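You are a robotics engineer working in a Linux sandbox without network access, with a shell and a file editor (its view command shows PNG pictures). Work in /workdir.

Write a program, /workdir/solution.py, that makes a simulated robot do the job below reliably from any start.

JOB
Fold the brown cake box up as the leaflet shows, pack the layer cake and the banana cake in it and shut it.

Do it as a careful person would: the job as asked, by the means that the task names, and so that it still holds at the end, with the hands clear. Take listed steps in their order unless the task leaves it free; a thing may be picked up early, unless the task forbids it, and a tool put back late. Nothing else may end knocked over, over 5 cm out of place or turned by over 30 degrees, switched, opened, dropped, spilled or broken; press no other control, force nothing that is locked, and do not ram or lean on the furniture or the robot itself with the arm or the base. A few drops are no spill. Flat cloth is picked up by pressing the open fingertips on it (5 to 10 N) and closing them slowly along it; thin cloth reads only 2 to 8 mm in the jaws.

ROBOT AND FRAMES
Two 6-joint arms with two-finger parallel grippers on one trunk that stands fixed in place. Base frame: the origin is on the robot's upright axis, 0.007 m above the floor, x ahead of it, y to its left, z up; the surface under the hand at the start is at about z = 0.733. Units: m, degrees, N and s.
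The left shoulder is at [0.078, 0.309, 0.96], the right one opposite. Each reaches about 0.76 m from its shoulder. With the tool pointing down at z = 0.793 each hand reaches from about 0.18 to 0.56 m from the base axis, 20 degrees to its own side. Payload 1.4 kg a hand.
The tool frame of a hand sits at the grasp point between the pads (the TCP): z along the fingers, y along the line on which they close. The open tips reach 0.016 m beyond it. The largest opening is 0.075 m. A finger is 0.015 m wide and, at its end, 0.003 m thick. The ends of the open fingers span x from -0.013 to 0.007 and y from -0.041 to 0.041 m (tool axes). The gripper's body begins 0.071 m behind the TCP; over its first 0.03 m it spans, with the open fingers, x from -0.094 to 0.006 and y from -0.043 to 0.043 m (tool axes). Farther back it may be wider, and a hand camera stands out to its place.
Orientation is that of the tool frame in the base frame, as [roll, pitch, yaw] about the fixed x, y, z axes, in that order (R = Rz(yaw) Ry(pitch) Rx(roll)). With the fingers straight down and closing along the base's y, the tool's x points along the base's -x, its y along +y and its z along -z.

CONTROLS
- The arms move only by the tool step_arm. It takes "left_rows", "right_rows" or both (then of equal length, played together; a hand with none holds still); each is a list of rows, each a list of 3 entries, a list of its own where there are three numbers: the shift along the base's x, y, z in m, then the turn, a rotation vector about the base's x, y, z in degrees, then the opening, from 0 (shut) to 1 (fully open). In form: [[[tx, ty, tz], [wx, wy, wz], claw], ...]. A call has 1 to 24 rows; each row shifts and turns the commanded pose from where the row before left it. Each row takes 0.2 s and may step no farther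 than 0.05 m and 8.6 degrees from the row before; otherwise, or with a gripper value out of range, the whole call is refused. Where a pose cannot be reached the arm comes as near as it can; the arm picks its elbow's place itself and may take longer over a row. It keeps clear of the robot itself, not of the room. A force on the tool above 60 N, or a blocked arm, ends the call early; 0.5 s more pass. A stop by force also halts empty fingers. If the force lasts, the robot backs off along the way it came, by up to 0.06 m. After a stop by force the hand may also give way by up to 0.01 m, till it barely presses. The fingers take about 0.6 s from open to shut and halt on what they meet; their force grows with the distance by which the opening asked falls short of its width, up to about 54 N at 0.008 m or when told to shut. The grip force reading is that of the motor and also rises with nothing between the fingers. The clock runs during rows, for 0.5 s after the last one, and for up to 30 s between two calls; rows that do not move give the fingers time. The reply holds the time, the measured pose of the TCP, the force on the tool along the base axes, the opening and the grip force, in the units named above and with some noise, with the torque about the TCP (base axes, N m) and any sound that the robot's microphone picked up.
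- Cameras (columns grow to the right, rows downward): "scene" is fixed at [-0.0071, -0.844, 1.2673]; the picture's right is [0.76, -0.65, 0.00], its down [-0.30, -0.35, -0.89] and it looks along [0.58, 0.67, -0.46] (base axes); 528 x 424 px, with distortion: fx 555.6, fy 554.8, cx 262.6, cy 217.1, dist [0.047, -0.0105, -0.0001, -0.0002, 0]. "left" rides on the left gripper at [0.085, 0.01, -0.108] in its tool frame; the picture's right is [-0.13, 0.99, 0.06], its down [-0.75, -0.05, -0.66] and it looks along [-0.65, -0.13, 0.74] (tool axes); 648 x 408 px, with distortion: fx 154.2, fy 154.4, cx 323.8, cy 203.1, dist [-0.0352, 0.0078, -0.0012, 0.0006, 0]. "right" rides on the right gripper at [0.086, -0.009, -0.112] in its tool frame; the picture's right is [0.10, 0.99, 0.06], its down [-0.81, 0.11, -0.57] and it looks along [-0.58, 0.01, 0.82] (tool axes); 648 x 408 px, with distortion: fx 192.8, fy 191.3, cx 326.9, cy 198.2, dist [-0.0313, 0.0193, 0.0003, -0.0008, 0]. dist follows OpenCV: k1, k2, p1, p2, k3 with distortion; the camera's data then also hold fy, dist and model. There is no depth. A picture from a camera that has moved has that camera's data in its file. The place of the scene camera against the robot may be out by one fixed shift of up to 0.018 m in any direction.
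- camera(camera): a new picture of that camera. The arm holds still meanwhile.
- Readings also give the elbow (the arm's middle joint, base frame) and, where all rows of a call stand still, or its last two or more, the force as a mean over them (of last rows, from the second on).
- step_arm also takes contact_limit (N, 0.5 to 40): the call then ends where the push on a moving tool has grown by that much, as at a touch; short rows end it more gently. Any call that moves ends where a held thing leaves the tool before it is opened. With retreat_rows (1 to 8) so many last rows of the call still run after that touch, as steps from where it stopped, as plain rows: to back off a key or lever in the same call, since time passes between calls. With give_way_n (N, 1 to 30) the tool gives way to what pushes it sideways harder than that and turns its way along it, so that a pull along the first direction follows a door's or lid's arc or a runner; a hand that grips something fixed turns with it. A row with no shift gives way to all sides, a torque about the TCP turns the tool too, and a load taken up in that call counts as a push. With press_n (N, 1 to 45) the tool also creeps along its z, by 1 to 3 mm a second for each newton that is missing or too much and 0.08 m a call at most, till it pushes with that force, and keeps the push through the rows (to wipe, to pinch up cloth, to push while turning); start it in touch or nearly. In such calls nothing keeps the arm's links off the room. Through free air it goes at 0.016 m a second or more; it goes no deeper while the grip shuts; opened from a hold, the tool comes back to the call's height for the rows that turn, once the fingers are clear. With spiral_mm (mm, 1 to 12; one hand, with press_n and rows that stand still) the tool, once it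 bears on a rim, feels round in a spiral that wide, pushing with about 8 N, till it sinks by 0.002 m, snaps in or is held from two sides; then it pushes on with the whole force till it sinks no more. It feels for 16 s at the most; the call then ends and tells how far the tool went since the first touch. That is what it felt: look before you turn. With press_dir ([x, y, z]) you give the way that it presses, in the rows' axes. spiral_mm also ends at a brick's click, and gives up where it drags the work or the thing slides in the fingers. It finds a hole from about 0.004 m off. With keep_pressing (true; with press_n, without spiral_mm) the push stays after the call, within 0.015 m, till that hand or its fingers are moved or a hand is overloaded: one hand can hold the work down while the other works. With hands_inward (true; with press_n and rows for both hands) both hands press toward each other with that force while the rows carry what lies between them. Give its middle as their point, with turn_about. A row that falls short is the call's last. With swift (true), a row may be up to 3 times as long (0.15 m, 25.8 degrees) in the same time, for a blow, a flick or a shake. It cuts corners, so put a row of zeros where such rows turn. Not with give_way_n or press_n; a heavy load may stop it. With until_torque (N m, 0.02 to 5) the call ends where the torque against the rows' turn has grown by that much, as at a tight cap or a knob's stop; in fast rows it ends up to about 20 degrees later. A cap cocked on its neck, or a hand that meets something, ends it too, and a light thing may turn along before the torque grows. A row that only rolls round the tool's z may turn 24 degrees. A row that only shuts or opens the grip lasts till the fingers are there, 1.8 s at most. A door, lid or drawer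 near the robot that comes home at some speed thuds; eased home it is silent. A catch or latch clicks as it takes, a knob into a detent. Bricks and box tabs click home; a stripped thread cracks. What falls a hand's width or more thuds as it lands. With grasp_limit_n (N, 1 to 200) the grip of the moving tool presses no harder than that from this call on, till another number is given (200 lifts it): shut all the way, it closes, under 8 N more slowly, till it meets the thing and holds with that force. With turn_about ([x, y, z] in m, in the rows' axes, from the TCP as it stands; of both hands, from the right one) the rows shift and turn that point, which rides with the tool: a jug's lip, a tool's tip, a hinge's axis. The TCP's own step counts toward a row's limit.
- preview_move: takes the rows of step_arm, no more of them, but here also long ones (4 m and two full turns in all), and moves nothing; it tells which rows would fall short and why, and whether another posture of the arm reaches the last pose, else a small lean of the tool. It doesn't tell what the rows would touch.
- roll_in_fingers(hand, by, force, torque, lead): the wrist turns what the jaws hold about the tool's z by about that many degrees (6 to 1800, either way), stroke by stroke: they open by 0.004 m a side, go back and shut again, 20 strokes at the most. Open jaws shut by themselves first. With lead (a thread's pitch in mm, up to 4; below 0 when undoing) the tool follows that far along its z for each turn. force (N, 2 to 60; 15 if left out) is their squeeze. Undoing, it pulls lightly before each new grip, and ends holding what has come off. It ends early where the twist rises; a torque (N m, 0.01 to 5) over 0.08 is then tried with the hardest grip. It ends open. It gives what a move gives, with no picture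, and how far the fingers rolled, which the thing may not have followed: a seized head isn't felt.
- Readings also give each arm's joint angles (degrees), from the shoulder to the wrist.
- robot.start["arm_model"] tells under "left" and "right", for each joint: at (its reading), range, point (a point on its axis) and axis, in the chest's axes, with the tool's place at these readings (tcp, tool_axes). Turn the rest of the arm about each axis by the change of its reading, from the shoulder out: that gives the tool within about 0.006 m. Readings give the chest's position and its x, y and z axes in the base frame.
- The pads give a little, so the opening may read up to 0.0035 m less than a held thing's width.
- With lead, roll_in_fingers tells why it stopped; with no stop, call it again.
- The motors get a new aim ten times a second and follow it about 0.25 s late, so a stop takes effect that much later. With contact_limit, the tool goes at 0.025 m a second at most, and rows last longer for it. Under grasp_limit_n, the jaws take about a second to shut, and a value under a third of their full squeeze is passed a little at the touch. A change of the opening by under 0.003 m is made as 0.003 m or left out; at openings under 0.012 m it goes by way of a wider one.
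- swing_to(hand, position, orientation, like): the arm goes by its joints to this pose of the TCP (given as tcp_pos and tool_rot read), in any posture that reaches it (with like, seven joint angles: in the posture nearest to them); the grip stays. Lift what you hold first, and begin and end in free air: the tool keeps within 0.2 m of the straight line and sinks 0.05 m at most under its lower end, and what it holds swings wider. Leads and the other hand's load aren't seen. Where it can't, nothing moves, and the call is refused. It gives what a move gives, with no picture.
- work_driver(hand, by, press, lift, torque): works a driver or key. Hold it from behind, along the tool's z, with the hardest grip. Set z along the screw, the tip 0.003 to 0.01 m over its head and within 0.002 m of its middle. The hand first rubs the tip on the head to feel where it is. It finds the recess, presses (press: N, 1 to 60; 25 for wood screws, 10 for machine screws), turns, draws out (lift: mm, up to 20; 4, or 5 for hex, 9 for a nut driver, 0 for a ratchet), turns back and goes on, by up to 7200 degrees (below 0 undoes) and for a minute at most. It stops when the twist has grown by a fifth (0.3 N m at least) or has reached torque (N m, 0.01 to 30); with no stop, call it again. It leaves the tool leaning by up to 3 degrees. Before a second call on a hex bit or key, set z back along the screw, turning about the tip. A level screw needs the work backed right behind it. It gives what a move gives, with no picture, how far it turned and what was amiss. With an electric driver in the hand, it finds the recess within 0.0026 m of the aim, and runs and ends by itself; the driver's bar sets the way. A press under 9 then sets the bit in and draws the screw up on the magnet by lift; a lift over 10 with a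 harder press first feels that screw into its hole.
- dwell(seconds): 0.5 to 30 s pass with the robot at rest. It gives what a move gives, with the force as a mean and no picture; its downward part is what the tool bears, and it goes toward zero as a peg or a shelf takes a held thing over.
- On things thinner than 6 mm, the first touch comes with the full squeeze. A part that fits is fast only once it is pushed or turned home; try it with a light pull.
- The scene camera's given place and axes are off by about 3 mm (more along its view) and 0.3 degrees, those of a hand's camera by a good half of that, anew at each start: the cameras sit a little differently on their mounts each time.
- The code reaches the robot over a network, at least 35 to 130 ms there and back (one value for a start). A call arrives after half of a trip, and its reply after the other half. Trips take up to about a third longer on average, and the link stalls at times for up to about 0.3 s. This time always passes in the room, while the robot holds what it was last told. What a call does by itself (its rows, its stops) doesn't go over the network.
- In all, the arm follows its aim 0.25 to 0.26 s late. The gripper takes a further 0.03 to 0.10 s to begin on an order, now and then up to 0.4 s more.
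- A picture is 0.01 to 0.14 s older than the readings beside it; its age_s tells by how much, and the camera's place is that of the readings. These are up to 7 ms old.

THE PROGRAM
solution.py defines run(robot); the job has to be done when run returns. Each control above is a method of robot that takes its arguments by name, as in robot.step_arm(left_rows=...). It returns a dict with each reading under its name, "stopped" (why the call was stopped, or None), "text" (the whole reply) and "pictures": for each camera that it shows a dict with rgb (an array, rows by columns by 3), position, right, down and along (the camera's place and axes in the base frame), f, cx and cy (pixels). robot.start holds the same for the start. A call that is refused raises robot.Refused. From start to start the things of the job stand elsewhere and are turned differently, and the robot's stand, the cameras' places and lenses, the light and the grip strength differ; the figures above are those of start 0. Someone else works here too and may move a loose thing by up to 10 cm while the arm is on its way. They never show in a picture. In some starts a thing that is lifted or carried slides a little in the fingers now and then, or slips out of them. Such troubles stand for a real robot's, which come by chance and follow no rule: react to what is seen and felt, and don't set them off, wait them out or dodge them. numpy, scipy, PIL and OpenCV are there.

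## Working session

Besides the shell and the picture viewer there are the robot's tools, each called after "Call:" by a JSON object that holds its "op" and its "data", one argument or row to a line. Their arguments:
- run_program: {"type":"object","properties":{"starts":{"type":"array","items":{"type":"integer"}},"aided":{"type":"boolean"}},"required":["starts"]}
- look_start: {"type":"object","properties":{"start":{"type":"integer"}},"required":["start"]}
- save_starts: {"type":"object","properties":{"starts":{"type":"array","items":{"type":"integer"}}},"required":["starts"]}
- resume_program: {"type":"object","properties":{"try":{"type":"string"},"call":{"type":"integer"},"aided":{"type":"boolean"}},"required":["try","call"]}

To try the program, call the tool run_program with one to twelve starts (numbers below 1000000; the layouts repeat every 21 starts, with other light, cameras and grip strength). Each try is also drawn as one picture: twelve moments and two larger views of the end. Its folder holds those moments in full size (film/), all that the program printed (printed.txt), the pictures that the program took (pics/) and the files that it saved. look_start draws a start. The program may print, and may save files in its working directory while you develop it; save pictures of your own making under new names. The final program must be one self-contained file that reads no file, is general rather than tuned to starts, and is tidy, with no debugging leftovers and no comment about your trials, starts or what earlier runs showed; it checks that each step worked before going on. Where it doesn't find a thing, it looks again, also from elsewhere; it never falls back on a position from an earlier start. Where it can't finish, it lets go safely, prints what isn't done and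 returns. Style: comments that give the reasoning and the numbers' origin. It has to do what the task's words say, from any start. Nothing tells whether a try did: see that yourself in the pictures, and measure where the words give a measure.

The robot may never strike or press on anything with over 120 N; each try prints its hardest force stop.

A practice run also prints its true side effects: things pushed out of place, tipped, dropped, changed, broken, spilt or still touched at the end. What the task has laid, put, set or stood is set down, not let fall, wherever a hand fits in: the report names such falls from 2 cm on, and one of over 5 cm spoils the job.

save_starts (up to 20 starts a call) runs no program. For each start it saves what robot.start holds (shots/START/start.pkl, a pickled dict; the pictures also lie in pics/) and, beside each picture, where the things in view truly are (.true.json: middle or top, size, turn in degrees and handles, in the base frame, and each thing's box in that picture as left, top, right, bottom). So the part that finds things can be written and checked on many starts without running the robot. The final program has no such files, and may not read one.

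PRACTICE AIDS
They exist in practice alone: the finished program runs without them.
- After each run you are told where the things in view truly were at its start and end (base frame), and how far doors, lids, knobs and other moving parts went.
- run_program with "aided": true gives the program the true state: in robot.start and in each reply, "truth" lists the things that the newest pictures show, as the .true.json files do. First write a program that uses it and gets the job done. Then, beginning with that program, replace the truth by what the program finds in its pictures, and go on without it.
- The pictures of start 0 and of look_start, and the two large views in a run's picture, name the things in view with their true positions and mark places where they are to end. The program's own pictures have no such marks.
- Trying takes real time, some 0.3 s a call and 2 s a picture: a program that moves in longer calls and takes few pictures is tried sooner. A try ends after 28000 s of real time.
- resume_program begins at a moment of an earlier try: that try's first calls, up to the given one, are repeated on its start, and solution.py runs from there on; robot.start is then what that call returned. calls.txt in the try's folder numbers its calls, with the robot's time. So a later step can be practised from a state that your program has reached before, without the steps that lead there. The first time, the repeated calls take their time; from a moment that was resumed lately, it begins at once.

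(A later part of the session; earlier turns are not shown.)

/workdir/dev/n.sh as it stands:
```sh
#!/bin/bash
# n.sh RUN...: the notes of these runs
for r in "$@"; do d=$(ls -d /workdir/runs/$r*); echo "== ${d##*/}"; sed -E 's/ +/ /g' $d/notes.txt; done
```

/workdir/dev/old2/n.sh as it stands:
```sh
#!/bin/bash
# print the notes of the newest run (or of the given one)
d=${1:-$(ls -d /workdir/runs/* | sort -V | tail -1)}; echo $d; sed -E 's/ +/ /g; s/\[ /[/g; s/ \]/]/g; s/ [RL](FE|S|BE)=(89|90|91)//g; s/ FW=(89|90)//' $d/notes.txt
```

```bash
cd /workdir && sed -n '70,400p' src/f_fold.py
```

```text
    def inner(self, tilt, out, z, gap):
        return self.pose(tilt, out, z, fingertip(-self.way, gap))

    def outer(self, tilt, out, z, gap, up=0):
        return self.pose(tilt, out, z, fingertip(self.way, gap, up))

    def look(self, out):
        """Low angles show best from beyond the panel's edge, upright ones from inside. The camera is 85 beside the tool."""
        T = self.pose(0, out, 0) @ shift(-45, 0, 0)
        return self.rig.look(self.hand, *apply(inv(self.rig.belief.box), T[:3, 3])[:2], T[:3, :3])

    def straddle(self):
        """Brings the outer finger down beside the panel's edge. The tilt is the card's thickness over the open jaws."""
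        self.hand.travel(self.outer(-2.3, self.length + 4, 6, self.span), self.span)
        self.hand.settle()

    def stroke(self, seconds):
        """Lifts a flat panel, which has nothing to grip: the outer finger takes its edge by friction and rocks up."""
        hand, length, span = self.hand, self.length, self.span
        self.straddle()
        hand.contact = fingertip(-self.way, span - 25)
        hand.move(self.outer(-2.3, length + 4, 0, span), push=[NONE, -25 * EZ])
        hand.contact = fingertip(-self.way, span - 7)
        hand.move(self.inner(-2.3, length + 7 - span, 3, span - 6), 0, grasp_limit_n=10)
        gap = max(hand.width, length)
        hand.move([self.inner(tilt, length - gap, 3, gap) for tilt in np.linspace(5, 28, 5)])
        self.rig.dwell(seconds)
        # The jaws open before the push ends, or the panel would spring the blank away.
        hand.gap = width = max(hand.width, 40)
        out = length - gap
        hand.move([self.inner(28, out, 3, width), self.inner(28, out, 3, width + 5), self.inner(28, out + 4, 5, JAWS), self.inner(28, out + 10, 45, JAWS)],
                  [width + 3, width + 6, JAWS, JAWS], [-20 * EZ, -12 * EZ, NONE, NONE], grasp_limit_n=200)

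    def stand_up(self, angle):
        """Levers a lifted panel upright between the closing jaws."""
        hand, length = self.hand, self.length
        self.straddle()
        hand.move(self.outer(0, length * cosd(angle) + 1, 3, length + 6), length + 6, -6 * EZ)
        up = length * sind(angle) - 3  # where the edge meets the outer finger, and stays
        angles = np.linspace(angle, 90, 12)
        gaps = list((up * cosd(angles) + CARD) / sind(angles))
        hand.move([self.outer(0, length * cosd(a) + CARD / 2 * sind(a), length * sind(a), gap, up) for a, gap in zip(angles, gaps)],
                  gaps, [(a / 20 - 7) * EZ for a in angles], speed=60)

    def bend(self, held, seconds):
        """Shuts the jaws on a standing panel and turns it about its crease."""
        hand = self.hand
        hand.move(gap=0)
        out, _, z = apply(inv(self.rig.belief.box @ self.frame) @ hand.tool, TIP)
        arc = [self.pose(tilt, out - z * sind(tilt), z * cosd(tilt)) for tilt in np.linspace(0, held - 90, int(held - 80) // 9)]
        hand.move(arc, push=-2.5 * EZ)  # enough to keep the crease on the table
        self.rig.dwell(seconds)
        hand.move(arc[-2::-1])
        hand.move(self.inner(0, out, z, 40), 40, NONE, speed=20)  # slowly, as the jaws follow late

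    def press_over(self, angle, held, force):
        """Folds a standing panel far over and holds it there, so that it springs back less."""
        # The farther in the inner finger stands, the longer the outer one's lever can be at a tilt of 28 degrees.
        hand, pin = self.hand, min(60, JAWS - 9 - self.length * cosd(angle))
        lever, inward = 0.49 * pin, -(self.rig.belief.box @ self.frame)[:3, 0]

        def pinned(tilt, gap):
            return self.inner(tilt, -pin, 3, gap), gap

        def folded(a):
            reach = pin + lever * cosd(a) + CARD / 2 * sind(a), lever * sind(a) - CARD / 2 * (1 + cosd(a))
            return pinned(bearing(*reach), np.hypot(*reach))

        hand.travel(self.inner(0, -pin, 8, JAWS), JAWS)
        hand.settle()
        hand.contact = fingertip(-self.way, 50)
        hand.move(*pinned(0, JAWS), push=[NONE, -22 * EZ])
        hand.move(*map(list, zip(*[pinned(0, gap) for gap in np.linspace(JAWS, pin + 4, 5)[1:]])))
        hand.contact = fingertip(-self.way, 30)
        path = [pinned(tilt, pin * cosd(tilt) + 2) for tilt in (7, 14, 21)] + [folded(a) for a in np.linspace(120, held, 5)]
        hand.move(*map(list, zip(*path[:-1])))
        hand.contact = TIP
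        hand.move(*path[-1], force * (0.12 * inward - EZ))  # straight down, the finger would slide off the slope
        self.rig.dwell(8)
        hand.move(*map(list, zip(*path[::-1], pinned(0, 60))), -22 * EZ)
        hand.move(push=NONE)


def fold_up(rig, name, places, length, least, force=25):
    """Folds a flat panel till it rests at `least` degrees or more, choosing each move by the angle that it has."""
    # Card held for 8 s springs back to 0.64 of the angle, less 7 degrees; under load the hand falls 4 degrees short.
    hand, held = rig.right, (least + 2 + 7) / 0.64 + 4

    def handiest():
        return max((Crease(hand, name, along, length) for along in places), key=lambda crease: min(crease.room, 3.5))

    for _ in tries(12, f"the {name} does not stay up"):
        angle = handiest().look(100 if rig.belief.folds[name] < 45 else -80)[name]
        if angle >= least:
            return
        crease = handiest()
        with attempt(hand):
            if angle < 19:
                rig.belief.expect(name, angle + 10, 10)
                crease.stroke(1)
            elif angle < 48:
                rig.belief.expect(name, 60, 20)
                crease.stand_up(angle)
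                crease.bend(118, 3)
            elif held < 156 and hand.room(crease.pose(held - 90, -20, 10)) > 3:  # farther over, the hand meets the base
                rig.belief.expect(name, 86, 12)
                hand.travel(crease.pose(0, 0, 24), JAWS)
                crease.bend(held, 8)
                held += 2
            else:
                rig.belief.expect(name, 88, 12)
                crease.press_over(angle, held + 4, force)
                held = min(168, held + 2)
        for ear in (child for child in CREASES if PANELS[child][0] == name):
            rig.belief.expect(ear, None, 8)  # the table bends the ears back while their side rises


def slide_box(rig, spot):
    """Slides the box square to the robot onto a spot, by its upright near side."""
    hand, target = rig.right, lying(*spot, rig.belief.place[2], 0)
    for _ in tries(5, "the box does not slide into reach"):
        start = rig.belief.box
        if norm(rig.belief.place[:2] - spot) < 12 and abs(rig.belief.place[3]) < 4:
            return

        def grip(way):
            return placed(aim(-EZ, way * EX), np.array([-HALF_U, -20, 14]))

        G = grip(hand.way_round(lambda way: [start @ grip(way), target @ grip(way)]))
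        with attempt(hand):
            hand.travel(start @ G, JAWS)
            hand.move(gap=0)
            hand.move([blend(start, target, t) @ shift(0, 0, 3) @ G for t in (0.25, 0.5, 0.75, 1)], speed=80)
            hand.move(push=hand.needed(4))
            hand.move(gap=60, push=NONE)
            rig.belief.place[[0, 1, 3]] = *spot, 0
        rig.look(hand, 0, -40)


def hold(hand, u, v, force):
    """Pins the blank with shut fingers that lean away from the other hand."""
    side = SIDE[hand.name]
    hand.travel(hand.rig.at((0.2, -0.7 * side, -1), side * EX, (u, v, 17)), 0)
    hand.move(shift(0, 0, -12) @ hand.goal, push=-2 * EZ, speed=15)  # stiff fingers on card make a hard knock
    hand.move(push=-force * EZ)


def fold_ear(hand, name):
    """Grips an ear from above and swings it far enough in to spring back square."""
    rig, su, sv = hand.rig, 1 if "far" in name else -1, 1 if "front" in name else -1
    held = 149 if "front" in name else 154  # a front ear past square would be in the inner wall's way

    def grip(angle, way, radius=47, outward=0):
        along = np.array([-su * sind(angle), sv * cosd(angle), 0])
        across = np.cross(along, EZ)
        return rig.at(-EZ, way * across, (su * HALF_U, sv * EAR_V, 32) + radius * along + su * sv * outward * across)

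    for _ in tries(3, f"the {name} cannot be gripped"):
        rig.belief.expect(name, None, 10)
        start = max(0, rig.look(hand, 30 * su, 130 * sv)[name]) + 15
        way = hand.way_round(lambda way: [grip(angle, way) for angle in (start, 80, held)])
        with attempt(hand):
            # Seen edge-on, an ear hardly shows, so the jaws gather it from as far as 40 degrees outward.
            hand.travel(grip(start, way, 40, 16), JAWS)
            hand.move([grip(start, way, 40, 8), grip(start, way, 40), grip(start, way)], [50, 25, 10])
            hand.move(gap=0)
            if not 1 < hand.width < 7:
                raise Upset
            hand.move([grip(angle, way) for angle in np.linspace(start, held, 18)], push=-3 * EZ)
            rig.dwell(6)
            hand.move([grip(angle, way) for angle in np.linspace(held, 90, 8)], push=NONE)
            hand.move(gap=25)
            return rig.belief.expect(name, 90, 2)


def fold_sides(rig):
    """The near side is finished last: while it still leans out, the hand that bends the far one has room above it."""
    side = (0, -55, 55), 53.4
    fold_up(rig, "near side", *side, 48)
    slide_box(rig, FAR_SPOT)
    fold_up(rig, "far side", *side, 84)
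    slide_box(rig, NEAR_SPOT)
    fold_up(rig, "near side", *side, 84, force=38)


def fold_ears(rig):
    slide_box(rig, FAR_SPOT)
    rig.right.rest()
    hold(rig.left, 0, 175, 15)
    for name in ("far back ear", "near back ear"):
        fold_ear(rig.right, name)
    rig.right.rest()
    make_room(rig)
    slide_box(rig, FRONT_SPOT)
    hold(rig.right, 0, -200, 15)
    for name in ("far front ear", "near front ear"):
        fold_ear(rig.left, name)


class Front:
    """The left hand at the front wall. `curl` is the sum of the two creases of the narrow top."""

    def __init__(self, rig):
        self.rig, self.hand = rig, rig.left
        self.top = Crease(rig.left, "top", -10, 58.7)  # the edge between the two tabs

    @property
    def locked(self):
        """The proof is a click from each of the two tabs."""
        return self.rig.heard.count("click") >= 2

    def pose(self, tilt, v, z, finger):
        return self.rig.at((0, -sind(tilt), -cosd(tilt)), self.top.way * EY, (-5, v, z), finger)

    @staticmethod
    def inner_wall(front, curl, r):
        """The v and z of a point on the inner wall's outer face, r from its crease."""
        return outside("inner", 0, INNER_V + r, front=front, top=curl / 2, inner=curl / 2)[1:]

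    def swing_up(self, curl):
        """Slips the fingers under the lifted inner wall and pushes it up; the front wall follows till it meets the ears."""
        hand = self.hand
        hand.travel(self.pose(58, 212, 30, TIP), 0)
        hand.move(self.pose(58, 202, 4, TIP))
        hand.settle()
        hand.move([self.pose(58, v, 1, TIP) for v in (198, 183)], push=-1.5 * EZ, speed=50)
        for front, r, tilt, gap in ((5, 40, 56, 0), (12, 37, 52, 0), (20, 35, 48, 0), (30, 33, 42, 0), (40, 32, 36, 0), (50, 32, 32, 40),
                                    (60, 32, 32, 75), (70, 32, 32, 75), (80, 32, 32, 75), (88, 32, 32, 75), (90, 32, 32, 75)):
            push, hand.contact = hand.needed(14), fingertip(-self.top.way, gap)
            hand.move(self.pose(tilt, *self.inner_wall(front, curl + (85 - curl) * front / 90, r), hand.contact), gap, push, speed=60)

    def push_up(self):
        """Pushes a front wall that has sprung half open back against the ears, with the outer finger."""
        finger = fingertip(self.top.way, JAWS)
        self.hand.travel(self.pose(45, 150, 24, finger), JAWS, 120)
        self.hand.contact = finger
        for v in (120, 100, 88, 83):
            self.hand.move(self.pose(45, v, 24, finger), push=self.hand.needed(14), speed=60)

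    def roll_in(self, curl):
        """The outer finger backs the front wall while the inner one rolls the inner wall down and squeezes its tabs home."""
        hand, back = self.hand, HALF_V + CARD / 2
        for angle, r in ((90, 33), (105, 35), (120, 38), (135, 42), (145, 46), (152, 47), (152, 47)):
            v, z = self.inner_wall(90, max(angle, min(curl, 152)), r)
            reach = back - v, max(0, z - 28)
            push, hand.contact = hand.needed(14), fingertip(self.top.way, np.hypot(*reach))
            hand.move(self.pose(bearing(*reach), back, min(z, 28), hand.contact), np.hypot(*reach), push, speed=40)
        # The tabs rub along the base and have to lift the inner wall by their length. So the squeeze acts at the very
        # bottom, and rocking the jaws keeps their friction from holding the wall down.
        for z in (12, 3, 3):
            hand.move(self.pose(0, back, z, fingertip(self.top.way, 33)), 33, hand.needed(25))
        over_slots = False
        for _ in range(5):
            z = 15 if over_slots else 4
            hand.move(self.pose(0, back, z, fingertip(self.top.way, 12)), 18, NONE)
            hand.move(gap=0, push=-2 * EZ)
            hand.move([self.pose(tilt, back, z, fingertip(self.top.way, 12)) for tilt in (8, 0)], speed=30)
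            self.rig.dwell(2)
            if over_slots := hand.width < 3 * CARD + 2:
                hand.move(push=-30 * EZ, grasp_limit_n=10)  # the slipping pads drag the tabs down into their slots
                hand.move(push=NONE)
            hand.move(gap=hand.width + 9, push=NONE, grasp_limit_n=200)
            if self.locked:
                break
        hand.move(gap=JAWS)

    def press_top(self):
        """Presses on the top, for tabs that stand over their slots. Set askew, the fingers' ends span its width."""
        T = self.rig.at(-EZ, self.top.way * (EX + EY), (-5, 78, WALL))
        self.hand.travel(shift(0, 0, 12) @ T, 0)
        self.hand.settle()
        self.hand.move(T, push=[-2 * EZ, -18 * EZ], speed=20)
        self.hand.move(push=NONE)


def fold_front(rig):
    work, rig.heard = Front(rig), ""
    for _ in tries(10, "the front wall does not lock"):
        if rig.belief.folds["front"] < 20:
            folds = work.top.look(90)
        else:
            rig.right.rest()
            folds = rig.look(rig.left, -30, 70)
        curl = folds["top"] + folds["inner"]
        with attempt(rig.left, rig.right):
            if not rig.right.push.any() or norm(apply(inv(rig.belief.box) @ rig.right.tool, TIP)) > 50:
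                rig.left.rest()
                hold(rig.right, 0, -20, 22)
            if folds["front"] < 20 and curl < 10:
                rig.belief.expect("top", folds["top"] + 4, 6)
                work.top.stroke(4)
                continue
            for name, sigma in (("front", 20), ("top", 12), ("inner", 20)):
                rig.belief.expect(name, 90, sigma)
            work.swing_up(curl) if folds["front"] < 20 else work.push_up()
            rig.right.move(push=-14 * EZ)
            work.roll_in(curl)
            if not work.locked:
                work.press_top()
        if work.locked:
            break
    for name, angle in (("front", 89.5), ("top", 82), ("inner", 97.5)):  # where the slots hold the inner wall
        rig.belief.expect(name, angle, 0.5)
    rig.left.rest()


def fold_wings_and_flap(rig):
    # The wings must lean in a little to pass inside the sides. The flap is left short of square: its spring against
    # the front wall is all that keeps the lid shut.
    for end, spot in (("far", FRONT_SPOT), ("near", LID_SPOT)):
        rig.belief.expect(end + " side", None, 3)
        rig.look(rig.right, 0, -40)
        slide_box(rig, spot)
        fold_up(rig, end + " wing", [-228], 45.2, max(92, rig.belief.folds[end + " side"] + 3))
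    fold_up(rig, "flap", [0], 45.8, 48)
```

```bash
cd /workdir && cat src/g_cakes.py src/h_lid.py src/i_run.py
```

```text
# ---------------------------------------------------------------- handling the cakes

def cake_grips(pitches, rolls=(0,), skews=(0,), offsets=(0,)):
    """Grips across a cake's width, in its frame, the plainest first. Leaning along the cake costs nothing but room;
    leaning across it (roll) holds only while the upper fingertip still meets its side, which is up to 20 degrees."""
    grips = []
    for pitch, roll, skew, offset, turn in itertools.product(pitches, rolls, skews, offsets, (0, 180)):
        G = placed(rot(EZ, turn + skew) @ rot(EX, roll) @ rot(EY, -pitch) @ DOWN, np.array([offset, 0, 11]))
        lowest = apply(G, np.vstack(hand_shapes(62) + [CAMERA_LUMP]))[:, 2].min()
        grips.append((abs(pitch - 3) + 4 * abs(roll) + 3 * abs(skew) + abs(offset), shift(0, 0, max(0, 6 - lowest)) @ G))
    return [G for _, G in sorted(grips, key=lambda grip: grip[0])]


PLAIN_GRIPS = cake_grips(range(-10, 36, 5))  # with these the gripper's body clears the box's walls
FAR_GRIPS = cake_grips(range(-20, 51, 10), range(-20, 21, 10), (-12, 0, 12), (-30, 0, 30))


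def first_grip(hand, grips, *frames, margin=3):
    """The first of the grips that the hand can make at all of these places of a cake, and just above them."""
    return next((G for G in grips if all(room(solve(hand.name, F @ G)) > -9 and hand.room(F @ G, shift(0, 0, 40) @ F @ G) > margin
                                         for F in frames)), None)


def distance_between(a, b):
    return norm(a[:, None] - b).min()


def in_the_way(cake):
    """Whether it lies where the box is to go, or the left hand, which lies almost flat 345 before the box's middle."""
    rim = cake.rim()[:, :2]
    return (rim < np.add(FRONT_SPOT, (115, 345))).all(1).any() or (rim < np.add(LID_SPOT, (120, 110))).all(1).any()


def survey(rig, names):
    """Finds these cakes on the table, looking from more places as needed. Gives the pictures."""
    views = []
    # The fingers hide what lies straight beyond them, so the hand looks sideways and has the far table beside them.
    for x, y, yaw in ((510, 90, -66), (540, 330, 85), (540, 270, -85), (520, 180, 100), (470, 360, -85), (420, 0, -45)):
        point = np.array([x, y, 0.0])
        rig.left.overlook(point, rig.left.facing(point, yaw, -15), 220)
        views.append(rig.view("left"))
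        if len(views) > 1:
            found = {name: find_cake(rig.belief, views, name, 0.8 - 0.05 * len(views)) for name in names}
            if all(found.values()):
                rig.cakes.update(found)
                return views
    raise Failed("the " + " and the ".join(name for name in names if not found[name]) + " cannot be found")


def bare_table(rig, views, cake):
    """The grid's cells that some picture shows as even grey, and those that this cake will leave free."""
    bare = np.zeros(GRID.shape[:2], bool)
    for view in views:
        light = np.log(view.rgb.sum(-1) + 24)
        uneven = cv2.morphologyEx(light, cv2.MORPH_GRADIENT, np.ones((3, 3))) > 0.12
        free = np.float32((norm(view.hue) < 0.12) & ~uneven) + cake.patch(view, inv(rig.belief.camera(view)), 25)
        bare |= np.multiply(*from_above(rig.belief, view, free, cake.numbers[2])) > 0.5
    return bare


def parking(rig, cake, bare):
    """A grip and a place for the cake: out of the way, on bare table, and easy to take it from."""
    hand, z, percent = rig.left, cake.numbers[2], cake.numbers[4]
    frames = rig.belief.frames(rig.belief.x)
    others = np.vstack([other.rim(0) for other in rig.cakes.values() if other.name != cake.name]
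                       + [apply(frames[name], RIMS[name]) for name in PANELS])
    spots = []
    for x, y, turn in itertools.product(range(580, 641, 10), range(100, 321, 15), (0, -20, 20)):
        spot = Cake(cake.name, x, y, z, bearing(*(x, y) - foot(hand.name)[:2]) + turn, percent + 12)
        if not in_the_way(spot) and (gap := distance_between(spot.rim(0), others)) > 25:
            cells = np.int32(np.round((np.vstack([spot.rim(0, m) for m in range(-20, 16, 5)])[:, :2] - GRID[0, 0, :2]) / CELL))
            # Low y keeps off the table's end, and leaves room beside it for the other cake.
            spots.append((3000 * (1 - bare[tuple(cells.T)].mean()) + 2 * x + y + abs(turn) - 3 * min(gap, 45), spot.frame))
    spots = [F for _, F in sorted(spots, key=lambda spot: spot[0]) if first_grip(hand, PLAIN_GRIPS[-6:-2], F, margin=3.5) is not None]
    for margin in (3, 1.5, 0):
        grips = [G for G in FAR_GRIPS if first_grip(hand, [G], cake.frame, margin=margin) is not None][:20]
        for F, turn in itertools.product(spots, (0, 180)):
            if (G := first_grip(hand, grips, F @ pose(rot(EZ, turn)), margin=margin)) is not None:
                return G, F @ pose(rot(EZ, turn))
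    return None, None


def lift_gently(hand, width):
    """Closes in on a cake till the jaws just feel it, and lifts it a little. It dents at 7 N, or 3 mm too deep."""
    # A force limit is passed at the touch, so the jaws go by width instead. They make no step under 3 mm, hence each
    # finer try starts from a wider opening. Only askew jaws need the limit, to follow the cake as it turns into them.
    askew = abs(hand.goal[2, 1]) > 0.1
    for gap in [0] if askew else np.arange(width + 5, width - 6, -0.5):
        hand.move(gap=max(gap, width) + 7)
        hand.move(gap=gap, grasp_limit_n=1 if askew else 200)
        if askew or hand.squeeze > 1.8:  # empty jaws read up to 0.7 N
            hand.move(shift(0, 0, 14) @ hand.goal, speed=60)
            hand.settle(9)
            if abs(hand.width - width - 2) < 10 and (askew or hand.squeeze > 1.5):
                return
            hand.move(shift(0, 0, -14) @ hand.goal, speed=60)
    raise Upset


def pick_up(rig, cake, grip):
    """Takes a last look from just above the cake, in case it has been moved, and lifts it. Gives where it lay."""
    hand = rig.left
    hand.travel(shift(0, 0, 36) @ cake.frame @ grip, JAWS)
    view = rig.view(hand.name)
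    seen, quality = fit_cake(rig.belief, [view], cake, (4, 4, 0, 3, 0), in_box(rig, cake))
    change, sight = seen.numbers - cake.numbers, unit((cake.frame - rig.belief.camera(view))[:3, 3])
    if sight[2] > -0.7:  # a grazing view tells where the cake is, but not how far off
        change[:3] -= sight * (sight @ change[:3])
    if quality < 0.1 or norm(change) > 18:
        raise Upset
    frame = Cake(cake.name, *cake.numbers + change).frame
    hand.move(shift(0, 0, 36) @ frame @ grip, min(JAWS, cake.size[1] + (18 if in_box(rig, cake) else 26)))
    if not hand.lower(frame @ grip):
        raise Upset
    lift_gently(hand, cake.size[1])
    return frame


def carry_cake(rig, cake, grip, target, height):
    """Takes a cake to a target at this height and sets it down; or back where it lay, if something is in the way."""
    hand, home = rig.left, pick_up(rig, cake, grip)
    for frame in (target, home):
        hand.travel(shift(0, 0, height) @ frame @ grip, height=height + 8)
        if hand.width < cake.size[1] - 10:
            break
        if hand.lower(frame @ grip):
            hand.move(push=-2 * EZ)  # so that it bears on the ground before the jaws open
            hand.move(gap=hand.width + 10, push=NONE, grasp_limit_n=200)
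            hand.move(shift(0, 0, 60) @ hand.goal, speed=80)
            rig.cakes[cake.name] = Cake(cake.name, *frame[:3, 3], bearing(*frame[:2, 0]), cake.numbers[4])
            return
    raise Upset


def put_aside(rig, cake, views):
    """Gives whether there was a place for the cake and a way to get it there."""
    grip, target = parking(rig, cake, bare_table(rig, views, cake))
    if grip is None:
        return False
    way = np.linspace(cake.frame[:3, 3], target[:3, 3], 20)
    free = all(distance_between(way, other.rim(0)) > 80 for other in rig.cakes.values() if other.name != cake.name)
    with attempt(rig.left):
        carry_cake(rig, cake, grip, target, 12 if free else 44)
    return True


def make_room(rig):
    """Moves the cakes that lie in the way of the folding, or too far off for a plain grip."""
    for _ in tries(12, "the cakes do not stay out of the way"):
        views = survey(rig, CAKES)
        due = [cake for cake in rig.cakes.values() if in_the_way(cake) or first_grip(rig.left, PLAIN_GRIPS, cake.frame) is None]
        if not due:
            return rig.left.rest()
        # The farther one goes first, as it takes up the spare room. If there is none, the other cake has to move over.
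        order = sorted(rig.cakes.values(), key=lambda cake: (cake not in due, -cake.numbers[0]))
        if not any(put_aside(rig, cake, views) for cake in order):
            raise Failed("the cakes cannot be put out of the way")


def in_box(rig, cake):
    return (np.abs(apply(inv(rig.belief.box), cake.frame[:3, 3])[:2]) < (HALF_U, HALF_V)).all()


def pack(rig, name, v):
    """Lays a cake across the box at v, and sees that it lies clear of where the wings and the flap go in."""
    hand = rig.left
    for _ in tries(8, f"the {name} does not get into the box"):
        rig.look(hand, 0, 30)
        target = rig.belief.box @ shift(0, v, CARD / 2)
        meant = Cake(name, *target[:3, 3], rig.belief.place[3], rig.cakes[name].numbers[4])
        cake, quality = fit_cake(rig.belief, rig.views[:1], meant, (10, 10, 0, 8, 0), True)
        if quality > 0.2 and in_box(rig, cake):
            if (np.abs(apply(inv(target), cake.rim())[:, :2]) < (78, 34)).all():
                rig.cakes[name] = cake
                return
        else:
            views, cake = survey(rig, [name]), rig.cakes[name]
        plans = ((G, T) for G in PLAIN_GRIPS for T in (target, target @ pose(rot(EZ, 180))) if first_grip(hand, [G], cake.frame, T) is not None)
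        if plan := next(plans, None):
            with attempt(hand):
                carry_cake(rig, cake, *plan, 12 if in_box(rig, cake) else 70)
        elif in_box(rig, cake) or not put_aside(rig, cake, views):
            raise Failed(f"the {name} is out of reach")


# ---------------------------------------------------------------- the lid

def hold_front(rig):
    """The left hand holds the front wall lightly, or the box would tip or slide when its lid is pushed."""
    rig.left.travel(rig.at((0.35, 0, -1), EY, (-25, 78, 32)), 30)
    rig.left.settle(2)
    rig.left.move(gap=7)


def from_behind(rig, tilt, point):
    """The right hand's pose with its shut fingers on a point, leaning back by `tilt`."""
    return rig.at((0.3, sind(tilt), -cosd(tilt)), EY, point)


def on_lid(rig, back, lid, r, gap=0):
    """The right hand's pose on the lid's outer face, r from its hinge."""
    return from_behind(rig, np.interp(back, (60, 90), (58, 50)), outside("lid", -10, LID_V - r, 1.5 + gap, back=back, lid=lid))


def push_lid(rig, stations):
    """Leads the lid through stations of (back wall's angle, lid's angle, fingertip's distance from the hinge)."""
    for a, b in zip(stations, stations[1:]):
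        rig.right.move([on_lid(rig, *between) for between in np.linspace(a, b, 3)[1:]], push=rig.right.needed(6), speed=100)
        if norm(rig.right.miss) > 25:
            raise Upset


def lift_by_flap(rig, flap):
    """Lifts the lid by its flap as far as the two arms leave room; it springs back to a gap that takes a finger."""
    hand = rig.right

    def grip(way, back, lid, flap):
        frame = rig.belief.box @ panel_frames(dict(back=back, lid=lid, flap=flap))["flap"]
        return frame @ placed(aim((0.35, 1, 0), way * EZ), np.array([0, FLAP_V - 22, 0]))

    stations = [(0, 0, flap), (0, 0, 100), (7, 5, 100), (12, 10, 100), (18, 17, 100), (25, 21, 100)]
    way = hand.way_round(lambda way: [grip(way, *station) for station in stations])
    hand.travel(grip(way, *stations[0]), 40)
    hand.move(gap=0)
    hand.move([grip(way, *station) for station in stations], speed=100)
    rig.dwell(4)
    hand.move(grip(way, 12, 5, 75))
    hand.move(gap=50)
    hand.move(hand.goal @ shift(0, 0, -30))


# The back wall and the lid give alike at first; then the wall stands against the ears and the lid alone turns.
RISING = [(14, 11, 135), (25, 18, 135), (42, 15, 135), (60, 12, 135), (80, 12, 135), (90, 20, 135)]


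def stand_back_wall(rig, back, lid):
    """Gets the right hand's fingers under the lid and pushes it up till the back wall stands."""
    hand = rig.right
    if back + lid < 20:
        hand.travel(from_behind(rig, 58, (-10, FLAP_V - 48, 25)), 0, 120)
        hand.move(from_behind(rig, 58, (-10, FLAP_V - 23, 6)))
        hand.settle(2)
        hand.move(from_behind(rig, 58, (-10, FLAP_V + 15, 6)), speed=80)
    else:
        hand.travel(shift(*-70 * rig.belief.box[:3, 1]) @ on_lid(rig, back, lid, 135), 0, 240)
        hand.move(on_lid(rig, back, lid, 135, 2), speed=100)
    push_lid(rig, [(back, lid, 135)] + [station for station in RISING[:-1] if station[0] > back + 5] + [(90, max(lid, 20), 135)])
    rig.dwell(4)


def look_at_lid(rig):
    """The lid's angle shows by where its end is over the table, so the right hand looks from high above that."""
    rig.left.rest()
    rig.right.move(rig.right.raised(rig.right.goal, 240))
    folds = rig.look(rig.right, 40, -170, rot(EY, -10) @ DOWN, 270)
    rig.right.travel(from_behind(rig, 30, (-40, -420, 150)), height=240)
    return folds


def raise_lid(rig):
    for _ in tries(5, "the lid does not come up"):
        folds = rig.belief.folds
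        if folds["back"] > 30:
            return
        with attempt(rig.right, rig.left):
            if rig.left.gap > 10:
                hold_front(rig)
            if outside("lid", 0, FLAP_V, **folds)[2] < 12:
                rig.belief.expect("back", 6, 5)
                rig.belief.expect("flap", None, 5)
                lift_by_flap(rig, folds["flap"])
                rig.look(rig.right, 0, -280)
                continue
            rig.belief.expect("back", 42, 15)
            rig.belief.expect("lid", 6, 3)
            stand_back_wall(rig, folds["back"], folds["lid"])
            rig.right.move([on_lid(rig, back, 5, 135) for back in (75, 60, 45)], push=NONE, speed=100)
            rig.right.move(shift(*-90 * rig.belief.box[:3, 1]) @ rig.right.goal)
            rig.left.move(gap=30)
        look_at_lid(rig)


def tuck_flap(rig, lid, flap):
    """The left hand forks over the lid's corner, bends the flap in past square and leads it down behind the front wall."""
    left, right = rig.hands

    def on_top(lid, gap=0):
        return outside("lid", 10, FLAP_V + 42, gap, back=90, lid=lid)

    def fork(lid, flap):
        a, b = on_top(lid, 4), outside("flap", 10, FLAP_V - 30, back=90, lid=lid, flap=flap)
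        return rig.at(np.cross(unit(b - a), EX) + 0.2 * EX, b - a, (a + b) / 2), norm(b - a)

    T, gap = fork(lid - 2, flap)
    left.move(before_front(rig, 140, 50))
    left.move(before_front(rig, 140, 130))
    left.move(T @ shift(0, 0, -25), gap)
    left.settle(3)
    left.move(T, speed=50)
    # The left hand now pushes the box backward, so the right one leaves the lid and backs the box instead.
    right.move([on_lid(rig, 90, lid, 70, 30), on_lid(rig, 90, lid, -20, 35), from_behind(rig, 50, (10, -110, 40))], push=NONE)
    right.move(from_behind(rig, 50, (10, -84, 40)), speed=50)
    for angle, flap in ((57, 80), (56, 95), (55, 110), (55, 118), (55, 118), (62, 116), (68, 114), (73, 112), (77, 108), (80, 104)):
        T, gap = fork(max(angle, lid - 5), flap)
        right.move(push=right.needed(8))
        left.contact = fingertip(1, gap)
        left.move(T, gap, left.needed(8), speed=50)
    # The lid would spring up again, so the finger on it presses on while the other one lets the flap onto the wall.
    for angle, tilt, gap in ((81, 22, 52), (83, 10, 54), (85, 4, 70), (88, 4, 70), (90, 4, 70), (90, 4, 70), (91, 4, 70)):
        left.contact = fingertip(-1, gap)
        left.move(rig.at((0.25, -sind(tilt), -cosd(tilt)), (0, cosd(tilt), -sind(tilt)), on_top(angle), left.contact), gap, left.needed(6), speed=50)
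    rig.dwell(6)
    right.move(push=NONE)
    left.move(shift(0, 0, 90) @ left.goal, push=NONE)


def before_front(rig, v, z):
    return rig.at((0.2, -1, -0.7), EY, (-10, v, z))


def shut(rig):
    left, right = rig.hands
    for _ in tries(4, "the lid does not stay shut"):
        folds = look_at_lid(rig)
        if folds["back"] + folds["lid"] > 176:
            return
        for name, sigma in (("back", 15), ("lid", 20), ("flap", 14)):
            rig.belief.expect(name, 90, sigma)
        with attempt(left, right):
            if folds["lid"] < 30:
                hold_front(rig)
                stand_back_wall(rig, folds["back"], folds["lid"])
                left.move(gap=30)
                left.move(shift(0, 0, 35) @ left.goal)
                left.move([shift(*50 * rig.belief.box[:3, 1]) @ left.goal, before_front(rig, 120, 45)])
            else:
                left.travel(before_front(rig, 150, 45), 30)
            left.move(before_front(rig, 85, 42), speed=60)
            if folds["lid"] >= 30:
                stand_back_wall(rig, folds["back"], folds["lid"])
            push_lid(rig, [(90, max(folds["lid"], lid), r) for lid, r in ((20, 135), (33, 110), (48, 85), (60, 85))])
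            tuck_flap(rig, max(folds["lid"], 60), folds["flap"])
            right.move(from_behind(rig, 50, (10, -200, 60)))


# ---------------------------------------------------------------- the job

# The folds follow the leaflet's order. The cakes lie side by side with a finger's room between them and the walls.
STEPS = [
    ("find the box", find_box),
    ("make room for folding", make_room),
    ("fold up the sides", fold_sides),
    ("fold in the ears", fold_ears),
    ("roll and lock the front wall", fold_front),
    ("fold the wings and the flap", fold_wings_and_flap),
    ("raise the back wall and the lid", raise_lid),
    ("pack the layer cake", lambda rig: pack(rig, "layer cake", -37)),
    ("pack the banana cake", lambda rig: pack(rig, "banana cake", 28)),
    ("shut the box", shut),
]


def run(robot):
    rig, left_to_do = Rig(robot), list(STEPS)
    try:
        while left_to_do:
            left_to_do[0][1](rig)
            left_to_do.pop(0)
        print("The box is folded, packed and shut.")
    except (Failed, robot.Refused) as why:
        print(f"Stopped, because {why}. Not done:", ", ".join(name for name, _ in left_to_do))
        for hand in rig.hands:
            with suppress(Failed, robot.Refused):
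                hand.let_go()
    for hand in rig.hands:
        with suppress(Failed, robot.Refused):
            hand.rest(240 if left_to_do else CLEAR)
```

```bash
cd /workdir/dev && ./n.sh 055_start0 | cut -c1-220 | head -90
```

```text
== 055_start0
[35] cal 98,98,95,90,98,80,96,99,95,99,99,97,98,89 off -2,0,4,-1 box466,-208,734,12 lay714,145,750,0 ban474,204,750,0 #0 done
[566] <43 lay q95 8,-15,0> gripR 50.4/46.0 5.0N LEFT UPSET( carry_cake@54) <64 lay q84 6,-10,-1> grip 46.5/45.3 3.7N carry_cake: lay661,130,750,0 <115 lay q82 6,-8,1> grip 45.8/44.3 8.8N carry_cake: ban481,202,750,0 <159
[577] END cpu 42
```

```bash
cd /workdir/dev && ./n.sh 055_start0 | sed -n 3p | fold -w 220; cat harness.py | cut -c1-230
```

```text
[566] <43 lay q95 8,-15,0> gripR 50.4/46.0 5.0N LEFT UPSET( carry_cake@54) <64 lay q84 6,-10,-1> grip 46.5/45.3 3.7N carry_cake: lay661,130,750,0 <115 lay q82 6,-8,1> grip 45.8/44.3 8.8N carry_cake: ban481,202,750,0 <159
 lay q90 5,-9,-1> grip 46.5/45.3 2.2N carry_cake: <206 lay q79 4,-11,-2> grip 47.3/44.6 2.2N carry_cake: ban489,199,750,0 <247 lay q88 6,-10,1> grip 46.9/46.0 2.3N carry_cake: <298 lay q88 5,-8,0> grip 46.5/45.3 2.8N car
ry_cake: lay656,131,750,0 <344 lay q95 3,-8,0> grip 46.5/45.7 2.6N carry_cake: <391 lay q84 4,-10,-2> LEFT LEFT grip 46.9/45.3 3.1N carry_cake: <442 lay q89 2,-8,-2> grip 46.9/45.3 3.3N carry_cake: lay651,132,750,0 ban49
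9,194,750,0 <488 lay q90 4,-8,0> grip 45.8/45.3 7.5N carry_cake: <532 lay q95 4,-10,0> grip 46.9/46.0 3.0N carry_cake: lay624,205,750,0 FAILED the cakes do not stay out of the way 

import pickle, traceback, time, sys, base64, zlib
TK = {'near side':'right side','far side':'left side','near front ear':'right front ear','far front ear':'left front ear','near back ear':'right back ear','far back ear':'left back ear',
      'front':'front wall','top':'wall top','inner':'inner wall','back':'back wall','lid':'lid','near wing':'right lid wing','far wing':'left lid wing','flap':'lid flap'}
SH = {k: ''.join(w[0] for w in k.split()) if ' ' in k else k[:2].upper() for k in TK}
class Rec:
    def __init__(self, robot):
        self.r = robot; self.start = robot.start; self.Refused = robot.Refused
        self.log = [('start', {}, robot.start)]; self.th = {}; self.see(robot.start)
    def see(self, out):
        self.now = {x['name'].replace('brown cake box ', ''): x for x in out.get('truth', [])}; self.th.update(self.now)
    def __getattr__(self, name):
        def f(**kw):
            out = getattr(self.r, name)(**kw); self.see(out)
            small = dict(out, pictures={k: dict(p, rgb=cv2.imencode('.png', np.asarray(p['rgb']))[1]) for k, p in out.get('pictures', {}).items()})
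            self.log.append((name, kw, small))
            for l in out['text'].split('\n'):
                if name != 'camera' and not l.startswith(('left_', 'right_', 'chest', 'time_s', 'stops so')) and 'joints allow' not in l:
                    OUT.append('LEFT' if 'left the tool' in l else '{%d %s}' % (call(), re.sub(r'approached as far as the arm can|\(the readings.*|\(1 is at the shoulder\)', '', l)[:150]))
            return out
        return f
NOTES, OUT, STATES, LOOKS, FIRST, BLOB, REC, RIG, OFF, SHOWN, STEP, LAST, MOCK = [], [], {}, {}, 0, None, None, None, np.zeros(4), {}, 0, 99, False
def call(): return FIRST + len(REC.log) - 1
def f0(a): return ','.join('%.0f' % (x + 0.0) for x in np.round(np.ravel(a)) + 0.0)
def note(*a):
    NOTES.append('[%d] ' % call() + ' '.join(map(str, (*OUT, *a)))); OUT.clear()
def tplace(th):
    b = th['brown cake box']; yaw = (b['yaw'] + 360) % 360 - 180
    return np.r_[np.array(b['centre']) * 1000, yaw]
def tnow(k): return REC.th.get(TK[k], {}).get('now', 0)
def changes():
    o = ['%s=%.0f' % (SH[k], tnow(k)) for k in TK if abs(tnow(k) - SHOWN.get(k, 0)) > 2.5 and not SHOWN.update({k: tnow(k)})]
    b = REC.th.get('brown cake box')
    if b and (abs(tplace(REC.th) - SHOWN.get('box', 0)) > (6, 6, 3, 3)).any(): SHOWN['box'] = tplace(REC.th); o.append('box' + f0(SHOWN['box']) + (' t%d' % b['tilt'] if b['tilt'] else ''))
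    for n in CAKES:
        c = REC.th.get(n)
        if c and abs(np.r_[np.array(c['centre']) * 1000, c['tilt']] - SHOWN.get(n, 0)).max() > 4: SHOWN[n] = np.r_[np.array(c['centre']) * 1000, c['tilt']]; o.append(n[:3] + f0(SHOWN[n]))
    return ' '.join(o)
def save():
    STATES[call()] = pickle.dumps(dict(step=STEP, off=OFF, shown=SHOWN, x=RIG.belief.x, cov=RIG.belief.cov, heard=RIG.heard, cakes={k: c.numbers for k, c in RIG.cakes.items()},
                                       hands=[{k: v for k, v in vars(h).items() if k != 'rig'} for h in RIG.hands]))
def wrap(owner, name, before=None, after=None):
    get, put = (owner.__getitem__, owner.__setitem__) if isinstance(owner, dict) else (lambda n: getattr(owner, n), lambda n, v: setattr(owner, n, v))
    f = get(name)
    def g(*a, **k):
        if before: before(*a, **k)
        try: r = f(*a, **k)
        except Upset as e:
            if not hasattr(e, 'told'): e.told = 1; OUT.append('UPSET(%s %s@%d)' % (e, name, call()))
            raise
        if after: after(r, *a, **k)
        return r
    put(name, g)
def after_track(ok, rig, views):
    e = f0((rig.belief.place - tplace(REC.th) - OFF)[[0, 1, 3]]) if REC.th else f0(rig.belief.place[[0, 1, 3]])
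    prior = dict(zip(CREASES, np.sqrt(np.diag(LOOKS[call()][1]))[54:]))
    bad = ['%s~%.0f' % (SH[k], a) for k, a in rig.belief.folds.items() if (abs(a - tnow(k)) > 2.5 or not REC.th) and prior[k] > 2.5]
    OUT.append('<%d %s%s %s>' % (call(), '' if ok else 'FAIL ', f0(100 * np.array(SHARES)), ' '.join([e] + bad)))
SHARES = []
def before_track(rig, views): SHARES.clear(); LOOKS[call()] = (rig.belief.x.copy(), rig.belief.cov.copy())
def order_check(r, h, T, push):
    q = h.ordered; m = min((q - LOW).min(), (HIGH - q).min()); short = norm(chain(h.name, solve(h.name, inv(RIG.belief.correction(h.name, q)) @ T))[0][:3, 3] - (inv(RIG.belief.correction(h.name, q)) @ T)[:3, 3])
    if m < -2 or short > 2:
        w = [f.name for f in traceback.extract_stack() if f.name not in ('g', 'order_check', 'rows_for', 'play', 'move', 'settle')][-2:]
        k = 'LIMIT(%s J%d' % ('/'.join(w), 1 + np.minimum(q - LOW, HIGH - q).argmin()); v = max(-m, short)
        old = [o for o in OUT if str(o).startswith(k)]
        for o in old: v = max(v, float(o.split()[-1][:-1])); OUT.remove(o)
        OUT.append('%s %.0f)' % (k, v))
def instrument():
    G = globals()
    wrap(Belief, 'fitted', None, lambda r, *a, **k: SHARES.extend(r[1]))
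    wrap(Rig, 'track', before_track, after_track); wrap(Rig, 'look', lambda *a, **k: save()); wrap(Hand, 'order', None, order_check); wrap(Hand, 'play')
    wrap(Rig, 'dwell', None, lambda r, rig, s: s > 2 and REC.th and OUT.append('(%s)' % changes()))
    for o, names in ((Crease, 'stroke bend press_over'), (Front, 'swing_up push_up roll_in'),
                     (G, 'hold carry_cake hold_front lift_by_flap stand_back_wall push_lid tuck_flap')):
        for n in names.split(): wrap(o, n, None, lambda r, *a, n=n, **k: OUT.append('%s: %s' % (n, changes())))
    for n in 'fold_up fold_ear slide_box'.split(): wrap(G, n, None, lambda r, *a, n=n, **k: note(changes()))
    wrap(G, 'lift_gently', None, lambda r, h, w: OUT.append('grip%s %.1f/%.1f %.1fN' % ('R' * int(h.gap == 0), h.width, w, h.squeeze)))
    def cal(r, rig):
        if REC.th: OFF[:] = rig.belief.place - tplace(REC.th)
        OUT.append('cal %s off %s' % (f0(100 * np.array(SHARES[-14:])), f0(OFF)))
    wrap(G, 'calibrate', lambda rig: SHARES.clear(), cal)
    def cakefit(r, *a, **k):
        if sys._getframe(2).f_code.co_name == '<genexpr>': return
        c, q = r; t = REC.th.get(c.name); OUT.append('<%d %s q%.0f %s>' % (call(), c.name[:3], 100 * q, f0(np.r_[c.numbers[:2] - OFF[:2] - 1000 * np.array(t['centre'][:2]), (c.numbers[3] - t['yaw'] + 90) % 180 - 90]) if t else f0(
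    wrap(G, 'fit_cake', None, cakefit)
    wrap(G, 'find_cake', lambda *a: LOOKS.update({call(): (RIG.belief.x.copy(), RIG.belief.cov.copy())}), lambda r, b, v, n, l: r is None and OUT.append('<%d no %s>' % (call(), n[:3])))
    def made(r, rig, robot):
        global RIG; RIG = rig
        if BLOB:
            rig.belief = Belief(ST['x'], ST['cov']); rig.heard = ST['heard']; rig.cakes = {k: Cake(k, *c) for k, c in ST['cakes'].items()}
            for h, v in zip(rig.hands, ST['hands']): vars(h).update(v)
    wrap(Rig, '__init__', None, made)
    def step(i, name, f):
        def g(rig):
            global STEP; STEP = i; save()
            try: f(rig)
            except Failed as e: note('FAILED', e, changes()); raise
            note(changes(), '#%d done' % i)
        return name, g
    STEPS[:] = [step(i, *s) for i, s in enumerate(STEPS) if STEP <= i <= LAST]
real_run = run
def run(robot):
    global REC, ST, STEP
    REC = Rec(robot)
    if BLOB: ST = pickle.loads(zlib.decompress(base64.b64decode(BLOB))); STEP = ST['step']; OFF[:] = ST['off']; SHOWN.update(ST['shown'])
    instrument()
    try: real_run(REC)
    except Exception:
        e = sys.exc_info(); note('EXC', repr(e[1]), ' < '.join('%s:%d' % (f.name, f.lineno) for f in traceback.extract_tb(e[2])[:0:-1] if f.name != 'g')); print(NOTES[-1][-300:])
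    finally:
        note('END', changes(), 'cpu %.0f' % time.process_time())
        if not MOCK: pickle.dump([None] * FIRST + REC.log, open('log.pkl', 'wb')); pickle.dump((STATES, LOOKS), open('states.pkl', 'wb'))
        open('notes.txt', 'w').write('\n'.join(NOTES) + '\n')
```

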